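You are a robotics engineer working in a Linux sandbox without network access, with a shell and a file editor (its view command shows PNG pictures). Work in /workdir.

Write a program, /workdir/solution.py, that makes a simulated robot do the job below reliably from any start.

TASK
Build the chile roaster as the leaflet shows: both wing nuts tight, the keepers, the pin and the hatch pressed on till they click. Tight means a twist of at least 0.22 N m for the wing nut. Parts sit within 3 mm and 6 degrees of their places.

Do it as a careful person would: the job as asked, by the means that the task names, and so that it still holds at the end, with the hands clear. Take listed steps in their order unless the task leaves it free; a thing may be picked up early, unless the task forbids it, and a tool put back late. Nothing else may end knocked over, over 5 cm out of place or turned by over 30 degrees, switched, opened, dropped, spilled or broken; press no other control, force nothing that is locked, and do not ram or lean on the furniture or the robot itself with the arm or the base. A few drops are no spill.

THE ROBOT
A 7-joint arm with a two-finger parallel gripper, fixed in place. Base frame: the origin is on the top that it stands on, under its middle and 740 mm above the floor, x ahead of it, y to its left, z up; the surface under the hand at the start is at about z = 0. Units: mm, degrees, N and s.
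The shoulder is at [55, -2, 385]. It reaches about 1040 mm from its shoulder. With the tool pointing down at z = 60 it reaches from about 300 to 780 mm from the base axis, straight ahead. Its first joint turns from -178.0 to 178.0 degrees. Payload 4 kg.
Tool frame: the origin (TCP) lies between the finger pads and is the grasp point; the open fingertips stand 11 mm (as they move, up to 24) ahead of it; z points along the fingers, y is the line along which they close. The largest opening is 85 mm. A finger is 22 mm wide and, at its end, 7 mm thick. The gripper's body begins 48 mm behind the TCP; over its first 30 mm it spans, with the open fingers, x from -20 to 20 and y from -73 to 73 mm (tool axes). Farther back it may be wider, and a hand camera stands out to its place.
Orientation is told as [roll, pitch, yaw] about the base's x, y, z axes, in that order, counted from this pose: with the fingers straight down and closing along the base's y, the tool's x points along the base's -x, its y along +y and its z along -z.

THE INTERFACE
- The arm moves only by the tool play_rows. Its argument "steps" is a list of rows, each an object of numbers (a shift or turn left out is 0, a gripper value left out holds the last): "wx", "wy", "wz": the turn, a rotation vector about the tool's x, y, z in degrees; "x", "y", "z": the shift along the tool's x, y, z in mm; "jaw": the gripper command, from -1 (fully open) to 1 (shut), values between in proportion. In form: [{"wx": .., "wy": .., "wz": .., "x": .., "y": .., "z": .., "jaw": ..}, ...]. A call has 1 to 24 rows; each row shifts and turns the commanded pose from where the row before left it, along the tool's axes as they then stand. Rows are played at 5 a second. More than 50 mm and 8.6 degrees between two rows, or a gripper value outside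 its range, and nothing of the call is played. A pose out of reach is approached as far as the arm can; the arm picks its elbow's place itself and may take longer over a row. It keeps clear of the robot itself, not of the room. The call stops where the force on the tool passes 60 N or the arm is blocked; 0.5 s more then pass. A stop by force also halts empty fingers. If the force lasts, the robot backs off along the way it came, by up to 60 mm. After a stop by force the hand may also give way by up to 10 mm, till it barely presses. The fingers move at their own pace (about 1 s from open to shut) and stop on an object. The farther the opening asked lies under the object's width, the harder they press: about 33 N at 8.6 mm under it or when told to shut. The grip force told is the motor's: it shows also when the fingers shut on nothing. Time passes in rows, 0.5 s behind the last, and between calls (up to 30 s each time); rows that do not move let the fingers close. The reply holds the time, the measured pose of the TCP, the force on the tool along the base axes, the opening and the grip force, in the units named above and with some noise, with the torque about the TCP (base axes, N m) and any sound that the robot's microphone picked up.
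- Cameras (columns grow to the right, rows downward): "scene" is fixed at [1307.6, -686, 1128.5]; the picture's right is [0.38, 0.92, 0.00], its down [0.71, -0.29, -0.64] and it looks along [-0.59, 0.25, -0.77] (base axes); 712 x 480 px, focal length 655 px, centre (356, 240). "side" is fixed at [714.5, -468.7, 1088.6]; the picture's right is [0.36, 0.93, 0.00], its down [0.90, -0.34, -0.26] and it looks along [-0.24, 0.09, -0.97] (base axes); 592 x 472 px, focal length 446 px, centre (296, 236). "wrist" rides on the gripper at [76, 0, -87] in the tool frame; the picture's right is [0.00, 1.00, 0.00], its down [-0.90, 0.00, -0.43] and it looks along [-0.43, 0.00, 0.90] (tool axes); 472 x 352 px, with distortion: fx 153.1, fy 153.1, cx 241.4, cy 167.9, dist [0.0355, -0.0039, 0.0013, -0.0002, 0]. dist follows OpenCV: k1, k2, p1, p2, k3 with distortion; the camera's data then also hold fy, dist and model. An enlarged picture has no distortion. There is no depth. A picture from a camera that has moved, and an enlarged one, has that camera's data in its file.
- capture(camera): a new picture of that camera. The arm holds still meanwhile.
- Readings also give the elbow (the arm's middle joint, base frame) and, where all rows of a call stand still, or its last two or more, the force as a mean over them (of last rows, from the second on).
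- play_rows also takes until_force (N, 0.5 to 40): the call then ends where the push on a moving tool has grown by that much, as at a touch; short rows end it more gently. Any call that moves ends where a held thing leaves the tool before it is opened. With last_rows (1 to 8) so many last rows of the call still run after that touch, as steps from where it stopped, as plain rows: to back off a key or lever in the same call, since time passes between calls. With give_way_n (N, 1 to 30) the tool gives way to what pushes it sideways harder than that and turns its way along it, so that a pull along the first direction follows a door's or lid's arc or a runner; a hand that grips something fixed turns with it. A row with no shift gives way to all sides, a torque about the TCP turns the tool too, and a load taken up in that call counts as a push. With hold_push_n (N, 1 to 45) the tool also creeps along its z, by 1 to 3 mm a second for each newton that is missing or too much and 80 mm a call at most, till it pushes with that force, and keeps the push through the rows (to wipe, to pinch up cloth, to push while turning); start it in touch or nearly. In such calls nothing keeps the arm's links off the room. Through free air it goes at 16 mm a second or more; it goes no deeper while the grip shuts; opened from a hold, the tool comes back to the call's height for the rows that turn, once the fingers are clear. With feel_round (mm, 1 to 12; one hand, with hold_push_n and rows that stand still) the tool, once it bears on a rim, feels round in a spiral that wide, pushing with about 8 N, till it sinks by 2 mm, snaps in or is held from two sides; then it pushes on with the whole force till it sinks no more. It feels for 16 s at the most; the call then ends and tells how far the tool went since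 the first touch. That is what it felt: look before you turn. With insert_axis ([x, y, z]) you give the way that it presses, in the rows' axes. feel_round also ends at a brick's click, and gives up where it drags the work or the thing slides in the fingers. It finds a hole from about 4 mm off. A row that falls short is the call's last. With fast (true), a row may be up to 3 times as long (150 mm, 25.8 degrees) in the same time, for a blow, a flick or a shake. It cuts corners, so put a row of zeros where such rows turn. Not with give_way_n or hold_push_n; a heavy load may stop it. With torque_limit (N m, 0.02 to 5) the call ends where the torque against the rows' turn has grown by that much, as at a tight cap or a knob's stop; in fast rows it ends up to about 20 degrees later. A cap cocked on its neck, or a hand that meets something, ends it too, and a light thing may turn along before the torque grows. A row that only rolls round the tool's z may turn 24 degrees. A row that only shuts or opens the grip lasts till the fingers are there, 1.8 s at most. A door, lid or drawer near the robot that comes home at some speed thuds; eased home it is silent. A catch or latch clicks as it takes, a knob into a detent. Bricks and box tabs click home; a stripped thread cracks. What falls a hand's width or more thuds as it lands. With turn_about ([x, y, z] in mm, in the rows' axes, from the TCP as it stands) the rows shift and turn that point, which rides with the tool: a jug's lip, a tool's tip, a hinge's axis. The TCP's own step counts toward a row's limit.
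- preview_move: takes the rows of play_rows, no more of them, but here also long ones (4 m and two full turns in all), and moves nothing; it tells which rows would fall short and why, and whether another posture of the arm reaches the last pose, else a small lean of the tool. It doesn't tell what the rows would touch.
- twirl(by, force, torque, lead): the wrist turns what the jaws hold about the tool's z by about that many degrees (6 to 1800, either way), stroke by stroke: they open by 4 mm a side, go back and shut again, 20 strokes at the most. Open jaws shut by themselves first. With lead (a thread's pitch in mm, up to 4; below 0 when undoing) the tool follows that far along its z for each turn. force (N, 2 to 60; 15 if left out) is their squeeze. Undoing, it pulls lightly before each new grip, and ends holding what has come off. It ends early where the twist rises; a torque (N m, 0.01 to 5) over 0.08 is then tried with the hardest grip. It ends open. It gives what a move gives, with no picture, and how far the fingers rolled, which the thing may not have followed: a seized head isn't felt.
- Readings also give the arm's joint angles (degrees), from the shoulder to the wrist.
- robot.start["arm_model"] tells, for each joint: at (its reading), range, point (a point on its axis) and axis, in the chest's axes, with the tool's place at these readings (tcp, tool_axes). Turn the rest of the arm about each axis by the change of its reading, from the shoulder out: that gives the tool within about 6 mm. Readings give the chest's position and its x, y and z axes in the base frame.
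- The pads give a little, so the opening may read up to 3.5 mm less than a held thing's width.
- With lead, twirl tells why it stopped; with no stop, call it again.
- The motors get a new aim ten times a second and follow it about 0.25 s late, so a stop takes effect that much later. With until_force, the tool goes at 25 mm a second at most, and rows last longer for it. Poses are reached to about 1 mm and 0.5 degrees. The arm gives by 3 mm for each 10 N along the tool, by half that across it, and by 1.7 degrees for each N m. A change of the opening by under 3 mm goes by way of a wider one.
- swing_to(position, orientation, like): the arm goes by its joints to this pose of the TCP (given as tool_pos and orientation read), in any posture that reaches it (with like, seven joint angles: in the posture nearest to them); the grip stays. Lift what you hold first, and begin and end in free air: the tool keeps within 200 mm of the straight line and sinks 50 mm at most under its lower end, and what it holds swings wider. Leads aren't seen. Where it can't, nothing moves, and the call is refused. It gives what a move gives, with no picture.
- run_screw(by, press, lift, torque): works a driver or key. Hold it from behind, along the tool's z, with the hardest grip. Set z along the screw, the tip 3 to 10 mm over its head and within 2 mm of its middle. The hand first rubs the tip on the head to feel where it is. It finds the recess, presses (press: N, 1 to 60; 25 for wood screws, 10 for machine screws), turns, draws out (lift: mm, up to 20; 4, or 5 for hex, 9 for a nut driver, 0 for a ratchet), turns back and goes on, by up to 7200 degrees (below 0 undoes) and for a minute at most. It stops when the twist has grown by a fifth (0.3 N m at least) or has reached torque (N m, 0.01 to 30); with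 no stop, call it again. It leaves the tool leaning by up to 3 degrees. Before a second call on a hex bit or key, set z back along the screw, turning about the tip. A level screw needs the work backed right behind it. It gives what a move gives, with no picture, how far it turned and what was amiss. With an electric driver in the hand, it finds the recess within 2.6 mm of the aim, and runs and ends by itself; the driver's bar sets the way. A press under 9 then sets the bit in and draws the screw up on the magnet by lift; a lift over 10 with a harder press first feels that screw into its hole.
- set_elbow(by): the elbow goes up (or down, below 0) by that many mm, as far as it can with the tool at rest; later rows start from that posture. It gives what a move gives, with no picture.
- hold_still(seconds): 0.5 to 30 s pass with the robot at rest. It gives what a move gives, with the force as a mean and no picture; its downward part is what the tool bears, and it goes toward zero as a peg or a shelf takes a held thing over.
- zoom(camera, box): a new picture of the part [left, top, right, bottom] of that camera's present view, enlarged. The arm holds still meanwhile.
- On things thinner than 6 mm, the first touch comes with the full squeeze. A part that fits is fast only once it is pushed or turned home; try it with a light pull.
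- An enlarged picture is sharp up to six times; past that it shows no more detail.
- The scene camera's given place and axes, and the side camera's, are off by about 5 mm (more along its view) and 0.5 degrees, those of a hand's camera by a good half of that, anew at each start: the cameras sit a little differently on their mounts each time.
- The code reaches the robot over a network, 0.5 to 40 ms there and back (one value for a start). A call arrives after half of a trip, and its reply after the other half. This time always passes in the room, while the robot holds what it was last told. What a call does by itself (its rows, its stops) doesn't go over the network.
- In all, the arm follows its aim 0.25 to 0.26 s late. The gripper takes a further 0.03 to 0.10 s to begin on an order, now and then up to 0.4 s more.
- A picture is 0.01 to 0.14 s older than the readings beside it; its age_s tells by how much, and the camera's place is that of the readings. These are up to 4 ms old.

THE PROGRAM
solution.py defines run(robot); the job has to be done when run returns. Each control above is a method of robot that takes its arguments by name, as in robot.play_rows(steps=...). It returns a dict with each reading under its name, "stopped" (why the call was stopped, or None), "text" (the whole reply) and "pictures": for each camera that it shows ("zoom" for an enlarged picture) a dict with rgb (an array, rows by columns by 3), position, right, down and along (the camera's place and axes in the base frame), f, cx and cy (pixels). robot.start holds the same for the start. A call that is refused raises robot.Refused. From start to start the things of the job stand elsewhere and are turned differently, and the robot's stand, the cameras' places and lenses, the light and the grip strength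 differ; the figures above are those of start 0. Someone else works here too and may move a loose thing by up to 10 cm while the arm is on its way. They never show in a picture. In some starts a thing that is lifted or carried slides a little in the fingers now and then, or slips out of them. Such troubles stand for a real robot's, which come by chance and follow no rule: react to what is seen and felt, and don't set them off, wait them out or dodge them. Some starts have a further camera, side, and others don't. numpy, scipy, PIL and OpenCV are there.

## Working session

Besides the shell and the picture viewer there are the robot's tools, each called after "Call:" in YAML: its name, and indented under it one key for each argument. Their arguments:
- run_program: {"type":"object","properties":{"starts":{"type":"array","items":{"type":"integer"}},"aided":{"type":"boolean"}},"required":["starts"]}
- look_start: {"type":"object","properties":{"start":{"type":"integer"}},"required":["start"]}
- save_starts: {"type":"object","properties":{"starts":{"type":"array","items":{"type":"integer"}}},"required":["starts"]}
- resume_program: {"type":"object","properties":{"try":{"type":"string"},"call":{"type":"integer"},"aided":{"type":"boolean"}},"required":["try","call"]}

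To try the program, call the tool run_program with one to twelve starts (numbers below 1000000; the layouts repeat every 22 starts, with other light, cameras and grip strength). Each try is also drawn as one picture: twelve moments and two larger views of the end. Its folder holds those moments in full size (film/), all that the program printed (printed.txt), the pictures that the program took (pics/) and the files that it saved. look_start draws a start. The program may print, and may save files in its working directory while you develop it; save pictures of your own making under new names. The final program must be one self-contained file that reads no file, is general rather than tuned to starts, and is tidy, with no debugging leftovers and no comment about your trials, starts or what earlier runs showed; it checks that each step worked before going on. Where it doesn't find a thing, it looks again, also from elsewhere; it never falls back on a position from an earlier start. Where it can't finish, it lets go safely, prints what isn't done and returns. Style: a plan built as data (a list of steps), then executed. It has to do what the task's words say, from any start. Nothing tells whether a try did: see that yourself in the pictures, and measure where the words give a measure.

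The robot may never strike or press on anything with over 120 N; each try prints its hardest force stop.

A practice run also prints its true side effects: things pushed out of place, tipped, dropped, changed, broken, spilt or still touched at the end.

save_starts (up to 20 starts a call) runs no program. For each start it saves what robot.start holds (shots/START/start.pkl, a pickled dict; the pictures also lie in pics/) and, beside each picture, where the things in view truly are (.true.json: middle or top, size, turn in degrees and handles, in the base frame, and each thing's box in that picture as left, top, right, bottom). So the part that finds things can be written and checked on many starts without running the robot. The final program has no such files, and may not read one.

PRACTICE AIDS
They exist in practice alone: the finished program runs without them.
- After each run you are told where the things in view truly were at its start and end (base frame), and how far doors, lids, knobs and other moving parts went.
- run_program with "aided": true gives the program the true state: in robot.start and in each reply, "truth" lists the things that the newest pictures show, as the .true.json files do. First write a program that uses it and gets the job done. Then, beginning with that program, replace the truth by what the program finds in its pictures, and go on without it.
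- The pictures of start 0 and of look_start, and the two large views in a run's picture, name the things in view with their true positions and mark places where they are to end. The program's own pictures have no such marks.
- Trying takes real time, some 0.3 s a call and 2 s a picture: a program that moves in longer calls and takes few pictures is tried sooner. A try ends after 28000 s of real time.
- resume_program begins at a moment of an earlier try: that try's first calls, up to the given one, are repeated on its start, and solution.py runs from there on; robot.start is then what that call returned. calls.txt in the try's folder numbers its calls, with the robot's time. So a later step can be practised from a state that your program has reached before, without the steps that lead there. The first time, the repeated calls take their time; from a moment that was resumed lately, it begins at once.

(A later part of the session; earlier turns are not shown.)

```bash
cd /workdir; ls; wc -l src/*.py
```

```text
dev
pics
runs
shots
solution.py
src
start0
   238 src/a_geometry.py
   152 src/b_models.py
   182 src/c_vision.py
   142 src/d_arm.py
   208 src/e_cell.py
   204 src/f_grips.py
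   208 src/f_search.py
   186 src/g_eyes.py
   159 src/g_survey.py
   351 src/h_skills.py
   186 src/i_nut.py
   120 src/j_plan.py
  2336 total
```

```bash
cd /workdir; cat src/a_geometry.py src/b_models.py
```

```text
import collections
import contextlib
import functools
import heapq
import itertools
import re
from dataclasses import dataclass, field, replace

import cv2
import numpy as np
from scipy.spatial import ConvexHull
from scipy.spatial.transform import Rotation

cv2.setNumThreads(1)

# ----------------------------------------------------------------------------
# Frames: a pose is a 4 x 4 matrix; lengths are in mm and angles in degrees.
# ----------------------------------------------------------------------------

X, Y, Z = np.eye(3)
ORIGIN = np.eye(4)


def shift(*p):
    T = ORIGIN.copy()
    T[:3, 3] = np.ravel(p)
    return T


def turn(axis, angle=1.0):
    T = ORIGIN.copy()
    T[:3, :3] = cv2.Rodrigues(np.radians(np.asarray(axis, float) * angle))[0]
    return T


def turn_about(point, axis, angle=1.0):
    return shift(point) @ turn(axis, angle) @ shift(-np.asarray(point, float))


def inverse(T):
    U = ORIGIN.copy()
    U[:3, :3] = T[:3, :3].T
    U[:3, 3] = -T[:3, :3].T @ T[:3, 3]
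    return U


def apply(T, points):
    return np.asarray(points, float) @ T[:3, :3].T + T[:3, 3]


def rotvec(T):
    return Rotation.from_matrix(T[:3, :3]).as_rotvec(degrees=True)


def norm(v):
    return np.sqrt(np.einsum("...i,...i", v, v))


def cross(a, b):
    (ax, ay, az), (bx, by, bz) = np.transpose(a), np.transpose(b)
    return np.array([ay * bz - az * by, az * bx - ax * bz, ax * by - ay * bx]).T


def unit(v):
    return v / np.maximum(norm(v), 1e-9)[..., None]


def angle_between(a, b):
    return np.degrees(np.arccos(np.clip(np.dot(unit(a), unit(b)), -1, 1)))


def wrap(angle):
    return (angle + 180) % 360 - 180


def frame(y, z, origin=(0, 0, 0)):
    """The pose with this z axis and, as nearly as can be, this y axis."""
    T, z = shift(origin), unit(np.asarray(z, float))
    x = unit(cross(y, z))
    T[:3, :3] = np.array([x, cross(z, x), z]).T
    return T


def placed(T, position):
    """The pose T, moved without turning to the given position."""
    return shift(np.asarray(position, float) - T[:3, 3]) @ T


def blend(A, B, t):
    """The pose a share t of the way from A to B."""
    return placed(A @ turn(rotvec(inverse(A) @ B), t), (1 - t) * A[:3, 3] + t * B[:3, 3])


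def apart(A, B):
    """The distance and the angle between two poses."""
    return norm(A[:3, 3] - B[:3, 3]), norm(rotvec(inverse(A) @ B))


def evenly(items, count):
    return items[np.linspace(0, len(items) - 1, count).astype(int)]


def thinned(poses, angle):
    """The fewest of these poses after the first that lie no more than this angle apart."""
    kept = [poses[0]]
    for pose, following in zip(poses[1:], poses[2:]):
        if apart(kept[-1], following)[1] > angle:
            kept.append(pose)
    return [*kept[1:], poses[-1]]


# ----------------------------------------------------------------------------
# Shapes: unions of convex pieces, with the edges that a camera can see.
# ----------------------------------------------------------------------------


def box(x, y, z):
    return np.array(list(itertools.product(x, y, z)), float)


def prism(outline, axis, span):
    """A convex outline drawn out along the axis with this index."""
    return np.array([np.insert(np.array(p, float), axis, h) for h in span for p in outline])


def circle(radius, centre=(0, 0), n=16):
    a = (np.arange(n) + 0.5) * 2 * np.pi / n
    return np.c_[np.cos(a), np.sin(a)] * radius + centre


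def lathe(profile, axis, centre=(0, 0), n=16):
    """A turned piece from (place along the axis, radius) pairs."""
    return np.vstack([prism(circle(r, centre, n), axis, [h]) for h, r in profile])


def rounded(half_x, half_y, radius):
    ring = circle(radius, n=24)
    return ring + np.sign(ring) * (half_x - radius, half_y - radius)


def mirrored(outline):
    return [(-a, b) for a, b in outline]


class Shape:
    """pieces: (material, corners) pairs; marks: (closed line, normal of its face) pairs."""

    def __init__(self, pieces, marks=(), step=2.5):
        self.pieces = pieces
        self.corners = np.vstack([corners for _, corners in pieces])
        self.low, self.high = self.corners.min(0), self.corners.max(0)
        self.middle, self.radius = (self.low + self.high) / 2, norm(self.high - self.low) / 2
        self.marks, self.step = marks, step
        self.hulls = [ConvexHull(corners) for _, corners in pieces]
        planes = [np.unique(hull.equations.round(4) + 0.0, axis=0) for hull in self.hulls]
        self.planes = np.vstack(planes).astype(np.float32)
        self.first = np.cumsum([0] + [len(p) for p in planes[:-1]])

    def distance(self, points):
        """A lower bound of each point's distance from the shape, negative inside."""
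        height = self.planes[:, :3] @ points.T.astype(np.float32) + self.planes[:, 3:]
        return np.maximum.reduceat(height, self.first).min(0)

    def hides(self, points, eye, slack=0.25):
        """Whether the shape lies between each point and the eye."""
        here = self.planes[:, :3] @ points.T.astype(np.float32) + self.planes[:, 3:] + slack
        there = self.planes[:, :3] @ eye.astype(np.float32)[:, None] + self.planes[:, 3:] + slack
        t = here / np.where(here == there, 1e-9, here - there)
        enter = np.where(here > 0, np.where(there > 0, 2, t), 0)
        leave = np.where((here <= 0) & (there > 0), t, 1)
        return (np.maximum.reduceat(enter, self.first) < np.minimum.reduceat(leave, self.first)).any(0)

    def edges(self):
        """Samples along all edges: point, direction, both face normals, whether sharp, and whether a fine detail."""
        lines = []
        for hull in self.hulls:
            sharp_from = 25 if len(hull.points) < 24 else 60
            for face, others in enumerate(hull.neighbors):
                for k, other in enumerate(others):
                    n1, n2 = hull.equations[[face, other], :3]
                    if other > face and n1 @ n2 < 0.9995:
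                        a, b = hull.points[np.delete(hull.simplices[face], k)]
                        lines.append((a, b, n1, n2, angle_between(n1, n2) > sharp_from, False))
        for line, normal in self.marks:
            fine = np.ptp(line, axis=0).max() < self.radius / 5
            lines += [(a, b, normal, normal, True, fine) for a, b in zip(line, np.roll(line, 1, 0))]
        a, b, n1, n2, sharp, fine = map(np.array, zip(*lines))
        count = np.maximum(1, norm(b - a) // self.step).astype(int)
        i = np.repeat(np.arange(len(a)), count)
        t = np.concatenate([(np.arange(n) + 0.5) / n for n in count])[:, None]
        P, D, n1, n2, sharp = a[i] + t * (b - a)[i], unit(b - a)[i], n1[i], n2[i], sharp[i]
        is_mark = (n1 == n2).all(1)
        side = cross(D, n1)
        inside = sum(self.distance(P + u * n1 + v * side) < 0 for u, v in circle(0.4, n=12))
        seam = (inside == 6) & (np.sum(n1 * n2, 1) < 0.9) | (inside > 10)
        keep = is_mark | ~seam
        return P[keep], D[keep], n1[keep], n2[keep], sharp[keep], fine[i][keep]

    def facing(self, eye):
        """The numbers of the edge samples that face the eye, and which of all samples are on a rim."""
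        P, D, n1, n2, sharp, _ = self.edges
        front1, front2 = np.sum((eye - P) * n1, 1) > 0, np.sum((eye - P) * n2, 1) > 0
        i = np.flatnonzero((front1 != front2) | (sharp & front1))
        return i[norm(cross(D[i], unit(P[i] - eye))) > 0.25], front1 != front2

    def skin(self):
        """Samples over the outer faces: point, normal and material."""
        rng, parts = np.random.default_rng(0), []
        cell = max(self.step, np.sqrt(sum(hull.area for hull in self.hulls) / 900))
        for (material, _), hull in zip(self.pieces, self.hulls):
            corners = hull.points[hull.simplices]
            area = norm(cross(corners[:, 1] - corners[:, 0], corners[:, 2] - corners[:, 0]))
            i = rng.choice(len(area), int(hull.area / cell ** 2) + 4, p=area / area.sum())
            P = np.einsum("nk,nkd->nd", rng.dirichlet((1, 1, 1), len(i)), corners[i])
            parts.append((P, hull.equations[i, :3], np.full(len(i), material)))
        P, N, material = (np.concatenate(column) for column in zip(*parts))
        keep = self.distance(P + 0.3 * N) > 0
        return P[keep], N[keep], material[keep]

    def cloud(self):
        """Points on corners and edges, where a first touch comes."""
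        points = np.vstack([self.corners, self.edges[0]])
        return points[np.unique(points // (1.5 * self.step), axis=0, return_index=True)[1]]


def gap(one, pose, other, other_pose, within):
    """The distance between two placed shapes, if it is under within."""
    least, relative = within, inverse(other_pose) @ pose
    for a, b, T in ((one, other, relative), (other, one, inverse(relative))):
        points = T[:3, :3] @ a.cloud.T + T[:3, 3:]
        near = np.abs(points - b.middle[:, None]) < (b.high - b.middle + within)[:, None]
        near = near[0] & near[1] & near[2]
        if near.any():
            least = min(least, b.distance(points[:, near].T).min())
    return least


# ----------------------------------------------------------------------------
# The parts of the kit, what stands near them, and the robot's own outline.
# ----------------------------------------------------------------------------

PLATE_TOP = 14.0     # upper face of the base
STUD_X = 126.0       # studs, from the middle of the base
STUD_TOP = 31.5
FOOT_TOP = 19.0      # upper face of an upright's foot on the base
FORK_X = 93.0
FORK_TOP = 126.0
KEEPER_Z = 120.0     # lower face of a keeper on its fork
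AXLE_Z = 110.0
HUB_X = 105.0        # inner face of the crank's hub on the axle
HOLE_X = 129.2       # the pin's hole in the axle
AXLE_END = 139.0


def flat(outline, height):
    return prism(outline, 2, [height]), Z


def make_base():
    pieces = [("dark", prism(rounded(155, 70, 15), 2, (10.2, PLATE_TOP)))]
    for s in (-1, 1):
        pieces.append(("steel", lathe([(14, 2.9), (30.5, 2.9), (STUD_TOP, 2.1)], 2, (s * STUD_X, 0), 12)))
        pieces.append(("steel", lathe([(14, 2.9), (35.8, 2.9), (38.2, 2.1)], 2, (s * 64, 0), 12)))
        for t in (-1, 1):
            pieces.append(("steel", lathe([(14, 2.4), (19, 2.4), (22.3, 1.6)], 2, (s * 110, t * 30), 12)))
    return Shape(pieces, [flat(rounded(52.1, 18.1, 12.6), PLATE_TOP)], 4)


def make_upright():
    """Origin: under the stud's hole. The foot points along x."""
    plate = (-35.9, -30.1)
    leg = [(45, 4.8), (16.9, 87.3), (0, 87.3), (0, 82.8), (32.9, 4.8)]
    prong = [(16.9, 87.3), (16.9, 112), (8.3, 112), (4.7, 104), (4.7, 87.3)]
    pieces = [box((-35.9, 20), (-45, 45), (0, 4.8)), box(plate, (-35, 35), (4.8, 17.5)), box(plate, (-16.9, 16.9), (74, 92))]
    pieces += [prism(outline, 0, plate) for outline in (leg, mirrored(leg), prong, mirrored(prong))]
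    holes = [flat(circle(r, centre), 4.8) for r, centre in ((3.6, (0, 0)), (3, (-16, 30)), (3, (-16, -30)))]
    return Shape([("red", piece) for piece in pieces], holes)


def make_nut():
    wing = [(6.6, 3), (11.7, 4.1), (17.8, 12), (17.9, 20.5), (16.8, 22), (12, 22), (6.1, 12.3)]
    pieces = [lathe([(0, 7.6), (12.2, 6.4)], 2, n=20)] + [prism(w, 1, (-1.6, 1.6)) for w in (wing, mirrored(wing))]
    bore = [flat(circle(3.4), 12.2), (prism(circle(3.4), 2, [0]), -Z)]
    return Shape([("steel", piece) for piece in pieces], bore, 1.2)


def make_spreader():
    pieces = [box((-74.9, 74.9), (-26.9, 26.9), (13.9, 16))]
    pieces += [box((-74.9, 74.9), (s * 26.9, s * 24.8), (0, 13.9)) for s in (-1, 1)]
    holes = [circle(3.9, (s * 64, 0), 8) for s in (-1, 1)]
    holes += [circle(3, (12 * i, 14 * j), 8) for i in range(-4, 5) for j in (-1, 0, 1)]
    marks = [flat(hole, 16) for hole in holes] + [(prism(hole, 2, [13.9]), -Z) for hole in holes]
    return Shape([("tan", piece) for piece in pieces], marks, 3)


def make_drum():
    """Origin: the middle of the cage. The square end of the axle points along x."""
    hexagon = [(52.7 * np.cos(a), 52.7 * np.sin(a)) for a in np.radians(np.arange(0, 360, 60))]
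    square = np.vstack([box((103, 135), (-4.1, 4.1), (-4.1, 4.1)), box([AXLE_END], (-3, 3), (-3, 3))])
    pieces = [("mesh", prism(hexagon, 0, (-65, 65))), ("steel", square)]
    for s in (-1, 1):
        pieces.append(("steel", lathe([(s * 65, 7.9), (s * 88.7, 7.9)], 0)))
        pieces.append(("steel", lathe([(s * 88.7, 3.9), (s * 103.5, 3.9)], 0)))
    opening = [(-52.4, -19.1), (52.4, -19.1), (52.4, 19.1), (-52.4, 19.1)]
    return Shape(pieces, [flat(opening, 45.7), flat(circle(2.2, (HOLE_X, 0), 12), 4.1)], 3)


def make_crank():
    """Origin: the hub's inner face. The handle points along x and the arm hangs along -z."""
    bore = [(-5, -5), (5, -5), (5, 5), (-5, 5)]
    handle = [(14.8, 5.8), (22.2, 9.2), (59.2, 9.2), (64, 8.3), (65.5, 6.3)]
    return Shape([("dark", lathe([(0, 10.1), (1, 11.1), (14, 11.1), (15, 10.1)], 0, n=20)),
                  ("dark", box((9.9, 14.8), (-6.8, 6.8), (-56.7, -8))),
                  ("wood", lathe(handle, 0, (0, -50), 20))],
                 [(prism(bore, 0, [0]), -X), (prism(bore, 0, [15]), X)], 2)


def make_pin():
    """Origin: the tip. The head is up."""
    return Shape([("steel", lathe([(0, 1.1), (1.5, 1.7), (14, 1.7)], 2, n=12)),
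                  ("gold", lathe([(14, 4.8), (15, 4.8), (17, 3.4)], 2)),
                  ("gold", lathe([(17, 3.4), (22.5, 3.4)], 2)),
                  ("gold", lathe([(22.5, 3.4), (26.2, 6.9), (35.7, 6.9), (37.2, 6)], 2, n=20))], step=1.2)


def make_hatch():
    return Shape([("steel", box((-57.9, 57.9), (-23.7, 23.7), (6.8, 8.3))),
                  ("steel", box((-51, 51), (-18, 18), (0, 6.8))),
                  ("dark", lathe([(8.3, 4.9), (14, 4.9)], 2)),
                  ("wood", lathe([(14, 7), (16.2, 10), (28.2, 10), (30.1, 8.5)], 2, n=20))])


def make_holder():
    pieces = [box((-35, 35), (-45, 45), (0, 11)), box((-34.7, -21.2), (8.2, 31.8), (11, 92)),
              lathe([(-21.2, 4.2), (13.8, 4.2)], 0, (20, 80)), box((6.2, 23.8), (-38.9, -21.2), (11, 28)),
              box((22.5, 34.9), (8.4, 31.6), (11, 19.3))]
    return Shape([("wood", piece) for piece in pieces], [flat(circle(2.2, (15, -30), 12), 28)])


def make_leaflet():
    """Origin: the middle of the lower edge. The printed side faces -y."""
    lean = shift(0, 0, 2) @ turn(X, 60)
    panels = [(-200 + 101 * i, 8 + 87.5 * j) for i in range(4) for j in (1, 2)] + [(-200, 8)]
    frames = [[(x, y), (x + 101, y), (x + 101, y + 87.5), (x, y + 87.5)] for x, y in panels]
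    frames.append([(-99, 8), (204, 8), (204, 95.5), (-99, 95.5)])
    marks = [(apply(lean, prism(np.array(frame) - (2, 0), 2, [0])), lean[:3, 2]) for frame in frames]
    return Shape([("paper", apply(lean, box((-210, 210), (0, 300), (-3, 0))))], marks, 8)


def tip_reach(width):
    """How far the fingertips stand ahead of the TCP at this opening."""
    return -33.3 + np.sqrt(57.4 ** 2 - (width / 2 - 5.7) ** 2)


@functools.lru_cache(64)
def make_hand(width, whole=True):
    """The gripper in the tool frame at this opening; whole adds the wrist and the cameras."""
    y, z = width / 2, tip_reach(width)
    swing = np.arctan2(36.8, 44.0) - np.arctan2(y - 5.7, z + 33.3) - 0.12
    knuckle = (30.6 + 31.7 * np.cos(swing), -83.5 + 31.7 * np.sin(swing))
    inner, outer = (y + 7.5, z - 44.5), (y + 25.5, z - 51)

    def link(a, b, half):
        return np.vstack([circle(6.3, a, 8), circle(6.3, b, 8)]), half

    finger = [([(y, z), (y + 7, z), (y + 7, z - 37.5), (y, z - 37.5)], 11),
              ([(y + 7, z - 4), (y + 12, z - 7), (y + 14.5, z - 39), (y + 7, z - 39)], 7.5),
              link(inner, outer, 13.5), link((13.2, -77.5), inner, 19.5),
              link(knuckle, outer, 13.5), link((30.6, -83.5), knuckle, 10)]
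    pieces = [prism(side, 0, (-half, half)) for outline, half in finger for side in (outline, mirrored(outline))]
    pieces.append(prism([(20, -63), (44, -86), (38, -104), *mirrored([(20, -63), (44, -86), (38, -104)])], 0, (-20, 20)))
    if whole:
        pieces += [lathe([(-100, 38), (-140, 39), (-310, 44)], 2, n=12), box((62, 96), (-14, 14), (-114, -81)),
                   box((30, 74), (-46, 46), (-190, -140)), box((-53, -30), (-15, 15), (-124, -83))]
    return Shape([("dark", piece) for piece in pieces], step=4)


SHAPES = {
    "base": make_base(), "upright": make_upright(), "nut": make_nut(), "spreader": make_spreader(),
    "drum": make_drum(), "keeper": Shape([("gold", box((-7.6, 7.6), (-21.7, 21.7), (0, 17)))], step=1.5),
    "crank": make_crank(), "pin": make_pin(), "hatch": make_hatch(), "holder": make_holder(),
    "leaflet": make_leaflet(),
    "stand": Shape([("dark", box((-86, 123), (-131, 210), (70, 101))), ("steel", lathe([(0, 105), (70, 105)], 2)),
                    ("dark", lathe([(101, 44), (120, 44)], 2, (-53, 170))),
                    ("dark", lathe([(120, 26), (900, 26)], 2, (-53, 170))),
                    ("steel", lathe([(101, 48), (430, 48)], 2, (60, 0)))], step=8),
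}
```

```bash
cd /workdir; cat src/d_arm.py src/e_cell.py
```

```text
# ----------------------------------------------------------------------------
# The arm: its postures, and the robot's controls told in poses.
# ----------------------------------------------------------------------------

SHOULDER = np.array([60.0, 0.0, 385.0])
UPPER_ARM, FOREARM, WRIST = 420.8, 314.4, 309.5
DOWN = np.diag([-1.0, 1.0, -1.0, 1.0])
LINKS = [Shape([("steel", lathe([(start, 52), (length + 40, 52)], 2, n=8))], step=20)
         for start, length in ((0, UPPER_ARM), (-40, FOREARM))]
MAST_AZIMUTH = 84    # the upper arm keeps to this side of the mast on the stand


class Setback(Exception):
    """Something didn't go as planned; the step may be tried again."""


def link_poses(q):
    """The poses of the upper arm, the forearm and the tool at these joint angles."""
    upper = shift(SHOULDER) @ turn(Z, q[0]) @ turn(Y, q[1])
    fore = upper @ shift(0, 0, UPPER_ARM) @ turn(Z, -q[2]) @ turn(Y, q[3])
    wrist = fore @ shift(0, 0, FOREARM) @ turn(Z, -q[4]) @ turn(Y, q[5])
    return upper, fore, wrist @ turn(Z, 180 - q[6]) @ shift(0, 0, WRIST)


def flipped(q):
    """The other posture of the wrist that gives the same pose."""
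    return np.r_[q[:4], wrap(q[4] + 180), -q[5], wrap(q[6] + 180)]


def akin(q, like):
    """Of the two postures of the wrist, the one nearer to this."""
    return q if like is None else min(q, flipped(q), key=lambda option: norm(option - like))


def posture(tool):
    """Joint angles that reach this pose with the elbow as high as the mast allows, or None."""
    reach = apply(tool, (0, 0, -WRIST)) - SHOULDER
    span, line = norm(reach), unit(reach)
    if not 255 < span < 724 or norm(reach[:2]) < 200:
        return None
    along = (UPPER_ARM ** 2 - FOREARM ** 2 + span ** 2) / (2 * span)
    up = np.sqrt(UPPER_ARM ** 2 - along ** 2) * unit(Z - line * line[2])
    for swivel in range(0, 61, 6):
        elbow = along * line + apply(turn(line, swivel), up)
        q1, q2 = np.degrees(np.arctan2(elbow[1], elbow[0])), angle_between(elbow, Z)
        if q1 < MAST_AZIMUTH:
            break
    else:
        return None
    upper = turn(Z, q1) @ turn(Y, q2)
    fore = (reach - elbow) @ upper[:3, :3]
    q3, q4 = np.degrees(np.arctan2(-fore[1], fore[0])), angle_between(fore, Z)
    M = inverse(upper @ turn(Z, -q3) @ turn(Y, q4)) @ tool
    q5, q6 = -np.degrees(np.arctan2(M[1, 2], M[0, 2])), angle_between(M[:3, 2], Z)
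    q7 = -np.degrees(np.arctan2(-M[2, 1], M[2, 0]))
    q = np.array([q1, q2, q3, q4, q5, q6, q7])
    q = flipped(q) if abs(q5) > 110 else q
    return q if abs(q[5]) < 112 and abs(q[6]) < 166 else None


def roll(q):
    """How far the hand is rolled from the forearm."""
    return q[6] + q[4] * np.cos(np.radians(q[5]))


def jaw_for(width):
    return float(np.clip(1 - width / 42.5, -1, 1))


class Arm:
    """pose is the measured pose of the tool and aim the commanded one; sounds lists the catches heard to take or give."""

    def __init__(self, robot):
        self.robot, self.sounds = robot, []
        self.take(robot.start)

    @property
    def is_empty(self):
        """Whether the fingers have shut on nothing."""
        return self.width < 1.5

    def take(self, reply, aim=None):
        self.reply, self.stopped = reply, reply["stopped"]
        self.pose = shift(reply["tool_pos"])
        self.pose[:3, :3] = Rotation.from_euler("xyz", reply["orientation"], degrees=True).as_matrix() @ DOWN[:3, :3]
        self.aim = self.pose if aim is None or self.stopped else aim
        self.joints, self.width = np.array(reply["joint angles"]), reply["width"]
        self.force = np.array(reply.get("mean force", reply["ft_force"]), float)
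        self.torque = np.array(reply["wrist_torque"])
        self.sounds += re.findall("snap|click|pop", " ".join(re.findall("(?m)^heard:.*", reply["text"])))
        for line in re.findall("(?m)^heard:.*", reply["text"]): note("HEARD", line)

    def follow(self, poses, rest=0, widths=(), **options):
        """Plays one row to each pose, the first ones with these openings; returns whether none was stopped."""
        poses, rows = [self.aim, *poses] + [poses[-1]] * rest, []
        for before, after in zip(poses, poses[1:]):
            step = inverse(before) @ after
            rows.append(dict(zip(("x", "y", "z", "wx", "wy", "wz"), np.r_[step[:3, 3], rotvec(step)].round(4).tolist())))
        for row, width in zip(rows, widths):
            row["jaw"] = jaw_for(width)
        for first in range(0, len(rows), 24):
            self.take(self.robot.play_rows(steps=rows[first:first + 24], **options), poses[:first + 25][-1])
            if self.stopped:
                return False
        return True

    def line(self, goal, stride=35.0, rest=0, **options):
        distance, angle = apart(self.aim, goal)
        count = int(max(distance / stride, angle / 8.2)) + 1
        return self.follow([blend(self.aim, goal, (i + 1) / count) for i in range(count)], rest, **options)

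    def move(self, goal, stride=35.0, rest=0, **options):
        """A straight move that is expected to meet nothing."""
        if not self.line(goal, stride, rest, **options):
            raise Setback(f"a move was stopped ({self.stopped})")

    def swing(self, goal, like):
        orientation = Rotation.from_matrix((goal @ DOWN)[:3, :3]).as_euler("xyz", degrees=True)
        try:
            self.take(self.robot.swing_to(position=goal[:3, 3].tolist(), orientation=orientation.tolist(),
                                          like=like.tolist()), goal)
        except self.robot.Refused:
            return False
        if self.stopped:
            raise Setback(f"a swing was stopped ({self.stopped})")
        return True

    def open(self, width):
        self.take(self.robot.play_rows(steps=[{"jaw": jaw_for(width)}]), self.aim)

    def shut(self):
        self.open(0)

    def press(self, way, force, rows=5, **options):
        """Pushes along way with this force."""
        axis = (way @ self.aim[:3, :3]).tolist()
        self.take(self.robot.play_rows(steps=[{"z": 0}] * rows, hold_push_n=force, insert_axis=axis, **options))

    def links(self):
        return list(zip(LINKS, link_poses(self.joints)))


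# ----------------------------------------------------------------------------
# The work cell: where things are, what is free, and how the hand gets about.
# ----------------------------------------------------------------------------

ALL_CLEAR = 135      # nothing of the kit stands this high on the table


@dataclass(eq=False)
class Thing:
    """host is what it is fitted to, if anything."""
    kind: str
    pose: np.ndarray
    host: object = None

    @property
    def shape(self):
        return SHAPES[self.kind]

    @property
    def middle(self):
        return apply(self.pose, self.shape.middle)

    @property
    def corners(self):
        return apply(self.pose, self.shape.corners)

    @property
    def lies_flat(self):
        """Whether it is in one of its usual rests on the table."""
        rests = FIRM_RESTS[self.kind] + OTHER_RESTS[self.kind]
        return any(norm(rest[2, :3] - self.pose[2, :3]) < 0.03 and abs(rest[2, 3] - self.pose[2, 3]) < 1.5 for rest in rests)


def lowest(shapes):
    return min(apply(pose, shape.corners)[:, 2].min() for shape, pose in shapes)


def hand_at(width, whole=True):
    return make_hand(int(np.clip(round(width), 0, 85)), whole)


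class Cell:
    """held is the thing in the fingers and in_hand its pose in the tool frame."""

    def __init__(self, robot):
        self.robot, self.arm = robot, Arm(robot)
        self.things = [Thing("stand", np.eye(4))]
        self.held, self.in_hand, self.table = None, None, None

    def every(self, kind):
        return [thing for thing in self.things if thing.kind == kind]

    def one(self, kind):
        return self.every(kind)[0]

    def scenery(self, *but):
        return [(thing.shape, thing.pose) for thing in self.things if thing not in but]

    def move(self, thing, pose):
        """Notes a new pose of a thing, and so of all that is fitted to it."""
        for other in self.things:
            if other.host is thing:
                self.move(other, pose @ inverse(thing.pose) @ other.pose)
        thing.pose = pose

    def moving(self, tool):
        """The shapes that go along with the tool."""
        shapes = [(hand_at(self.arm.width), tool)]
        return shapes + [(self.held.shape, tool @ self.in_hand)] if self.held else shapes

    def room(self, shapes, within, skip=()):
        """How near these shapes come to anything on the table, if nearer than within."""
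        things = [thing for thing in self.things if thing is not self.held and thing not in skip]
        middles, radii = np.array([thing.middle for thing in things]), [thing.shape.radius for thing in things]
        for shape, pose in shapes:
            for i in np.flatnonzero(shape.distance(apply(inverse(pose), middles)) - radii < within):
                within = gap(shape, pose, things[i].shape, things[i].pose, within)
                if within <= 0:
                    return within
        return within

    def note_table(self):
        """Notes what is known to be table top: all between the things that stand on it."""
        points = [thing.middle for thing in self.things]
        points += [corner for kind in ("base", "leaflet") for corner in self.one(kind).corners if corner[2] < 15]
        self.table = ConvexHull(np.array(points)[:, :2]).equations

    def spot_costs(self, thing, spots, margin=12):
        """How cramped, how near the table's edge and how hard to reach each of these places is for the thing."""
        inside = -(spots @ self.table[:, :2].T + self.table[:, 2]).max(1)
        points = np.c_[spots, np.full(len(spots), 12)]
        room = np.min([other.shape.distance(apply(inverse(other.pose), points)) for other in self.things if other is not thing], 0)
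        cost = np.maximum(0, 70 + thing.shape.radius - room) / 25 + np.maximum(0, 60 - inside) / 25
        cost += ((norm(spots - SHOULDER[:2]) - 500) / 170) ** 2
        return np.where((inside > margin) & (room > (thing.shape.high - thing.shape.low).min() / 2 + 10), cost, np.inf)

    def free_spots(self, thing, count=4):
        """The best places to put the thing down, well apart, each with its cost."""
        grid = np.mgrid[-200:800:20, -700:700:20].reshape(2, -1).T
        cost, spots = self.spot_costs(thing, grid), []
        while len(spots) < count and cost.min() < np.inf:
            spots.append((cost.min(), grid[cost.argmin()]))
            cost[norm(grid - spots[-1][1]) < 100] = np.inf
        return spots

    def behind(self, points):
        """How far the points reach into the unseen room behind the leaflet."""
        depths = apply(inverse(self.one("leaflet").pose), [SHOULDER, *points])[:, 1]
        return depths[1:].max() - max(depths[0] + 60, 110)

    def arm_is_free(self, q, allowance=0.0):
        fore = link_poses(q)[1]
        return self.behind([fore[:3, 3]]) < allowance and lowest([(LINKS[1], fore)]) > 20 and self.room([(LINKS[1], fore)], 12) >= 12

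    def can_reach(self, tool):
        q = posture(tool)
        return q is not None and self.arm_is_free(q) and self.behind(apply(tool, [(0, 0, 0), (0, 0, -WRIST)])) < 0

    def line_is_free(self, start, goal):
        """Whether a straight move keeps clear; at its ends it may be as near to things as they are."""
        distance, angle = apart(start, goal)
        ends = [self.room(self.moving(end), 12) for end in (start, goal)]
        near = np.array([2, 4, 6.5]) / max(distance, 14)
        for t in [*near[:3 * (ends[0] < 12)], *np.linspace(0, 1, int(distance / 9 + angle / 8) + 3)[1:-1]]:
            margin = min(12, ends[0] + 0.05 * t * distance, ends[1] + 0.05 * (1 - t) * distance) - 1
            margin = max(margin, 0.1) if min(ends) > 0.1 else margin
            shapes = self.moving(blend(start, goal, t))
            if self.room(shapes, 12) < margin or lowest(shapes) < -1:
                return False
        return True

    def above(self, tool, level):
        """A pose within reach from which this one is a free straight move, with all over this level."""
        rise = max(0.0, level - lowest(self.moving(tool)))
        if rise == 0 and self.room(self.moving(tool), 22) >= 22:
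            return tool
        outward = unit((tool[:3, 3] - SHOULDER) * (1, 1, 0))
        back = -tool[:3, 2] * (1, 1, 0)
        aside = cross(Z, outward)
        for offset in (0 * X, rise * back, 40 * outward, -40 * outward, 90 * outward, -90 * outward,
                       -60 * aside, 60 * aside, 90 * (outward - aside), -160 * outward, 160 * outward):
            top = shift(offset + rise * Z) @ tool
            if self.can_reach(top) and self.room(self.moving(top), 22) >= 22 and self.line_is_free(tool, top):
                return top
        return None

    def come_out(self):
        """Where something stands over the hand or its load, moves them level until the way up is free."""
        here, options = self.arm.pose, []
        if self.above(here, ALL_CLEAR) is not None:
            return
        least = min(2.5, self.room(self.moving(here), 3) - 0.5)
        for offset in prism([point for radius in (30, 55, 80) for point in circle(radius, n=18)], 2, [0]):
            path = [shift(share * offset) @ here for share in np.linspace(0.15, 1, 7)]
            room = self.room([shape for tool in path for shape in self.moving(tool)], 8)
            if room > max(least, 0) and self.can_reach(path[-1]):
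                options.append((norm(offset) / 40 - room, path[-1]))
        for _, tool in sorted(options, key=lambda option: option[0]):
            if self.above(tool, ALL_CLEAR) is not None:
                return self.arm.move(tool, 10, rest=1)

    def swing_is_free(self, path):
        allowance = max(0.0, self.behind([link_poses(path[0])[1][:3, 3]]) + 10)
        for q in path:
            shapes = self.moving(link_poses(q)[2])
            if lowest(shapes) < 30 or self.room(shapes, 18) < 18 or not self.arm_is_free(q, allowance):
                return False
        return True

    def wrist_follows(self, goal):
        """Whether a straight move leads smoothly to the goal's own posture."""
        q, path = self.arm.joints, [posture(blend(self.arm.pose, goal, t)) for t in (0.25, 0.5, 0.75, 1)]
        for step in path:
            if step is None or abs(roll(akin(step, q)) - roll(q)) > 75:
                return False
            q = akin(step, q)
        return q is path[-1] and abs(self.arm.joints[2]) < 40

    def travel(self, goal, rest=2):
        """Takes the tool to the goal: straight if that is near and free, else up, across and down."""
        arm = self.arm
        distance, angle = apart(arm.pose, goal)
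        if distance < 170 and angle < 125 and self.wrist_follows(goal) and self.line_is_free(arm.pose, goal):
            return arm.move(goal, rest=rest)
        self.come_out()
        for level in range(ALL_CLEAR if distance > 150 else 55, 420, 40):
            here, there = self.above(arm.pose, level), self.above(goal, level)
            if here is None or there is None or posture(there) is None:
                continue
            first, last = posture(here), posture(there)
            if first is None or here is arm.pose:
                first = arm.joints
            first, last = akin(first, arm.joints), akin(last, posture(goal))
            if self.swing_is_free(np.linspace(first, last, int(np.abs(last - first).max() / 5) + 2)):
                break
        else:
            raise Setback("there is no free way for the arm")
        if here is not arm.pose:
            arm.move(here)
        first = arm.joints
        for q in np.linspace(first, last, int(abs(last[0] - first[0]) / 50) + 2)[1:]:
            if not arm.swing(link_poses(q)[2], q):
                for step in np.linspace(first, q, int(np.abs(q - first).max() / 25) + 2)[1:]:
                    arm.move(link_poses(step)[2])
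            first = q
        arm.move(goal, rest=rest)
```

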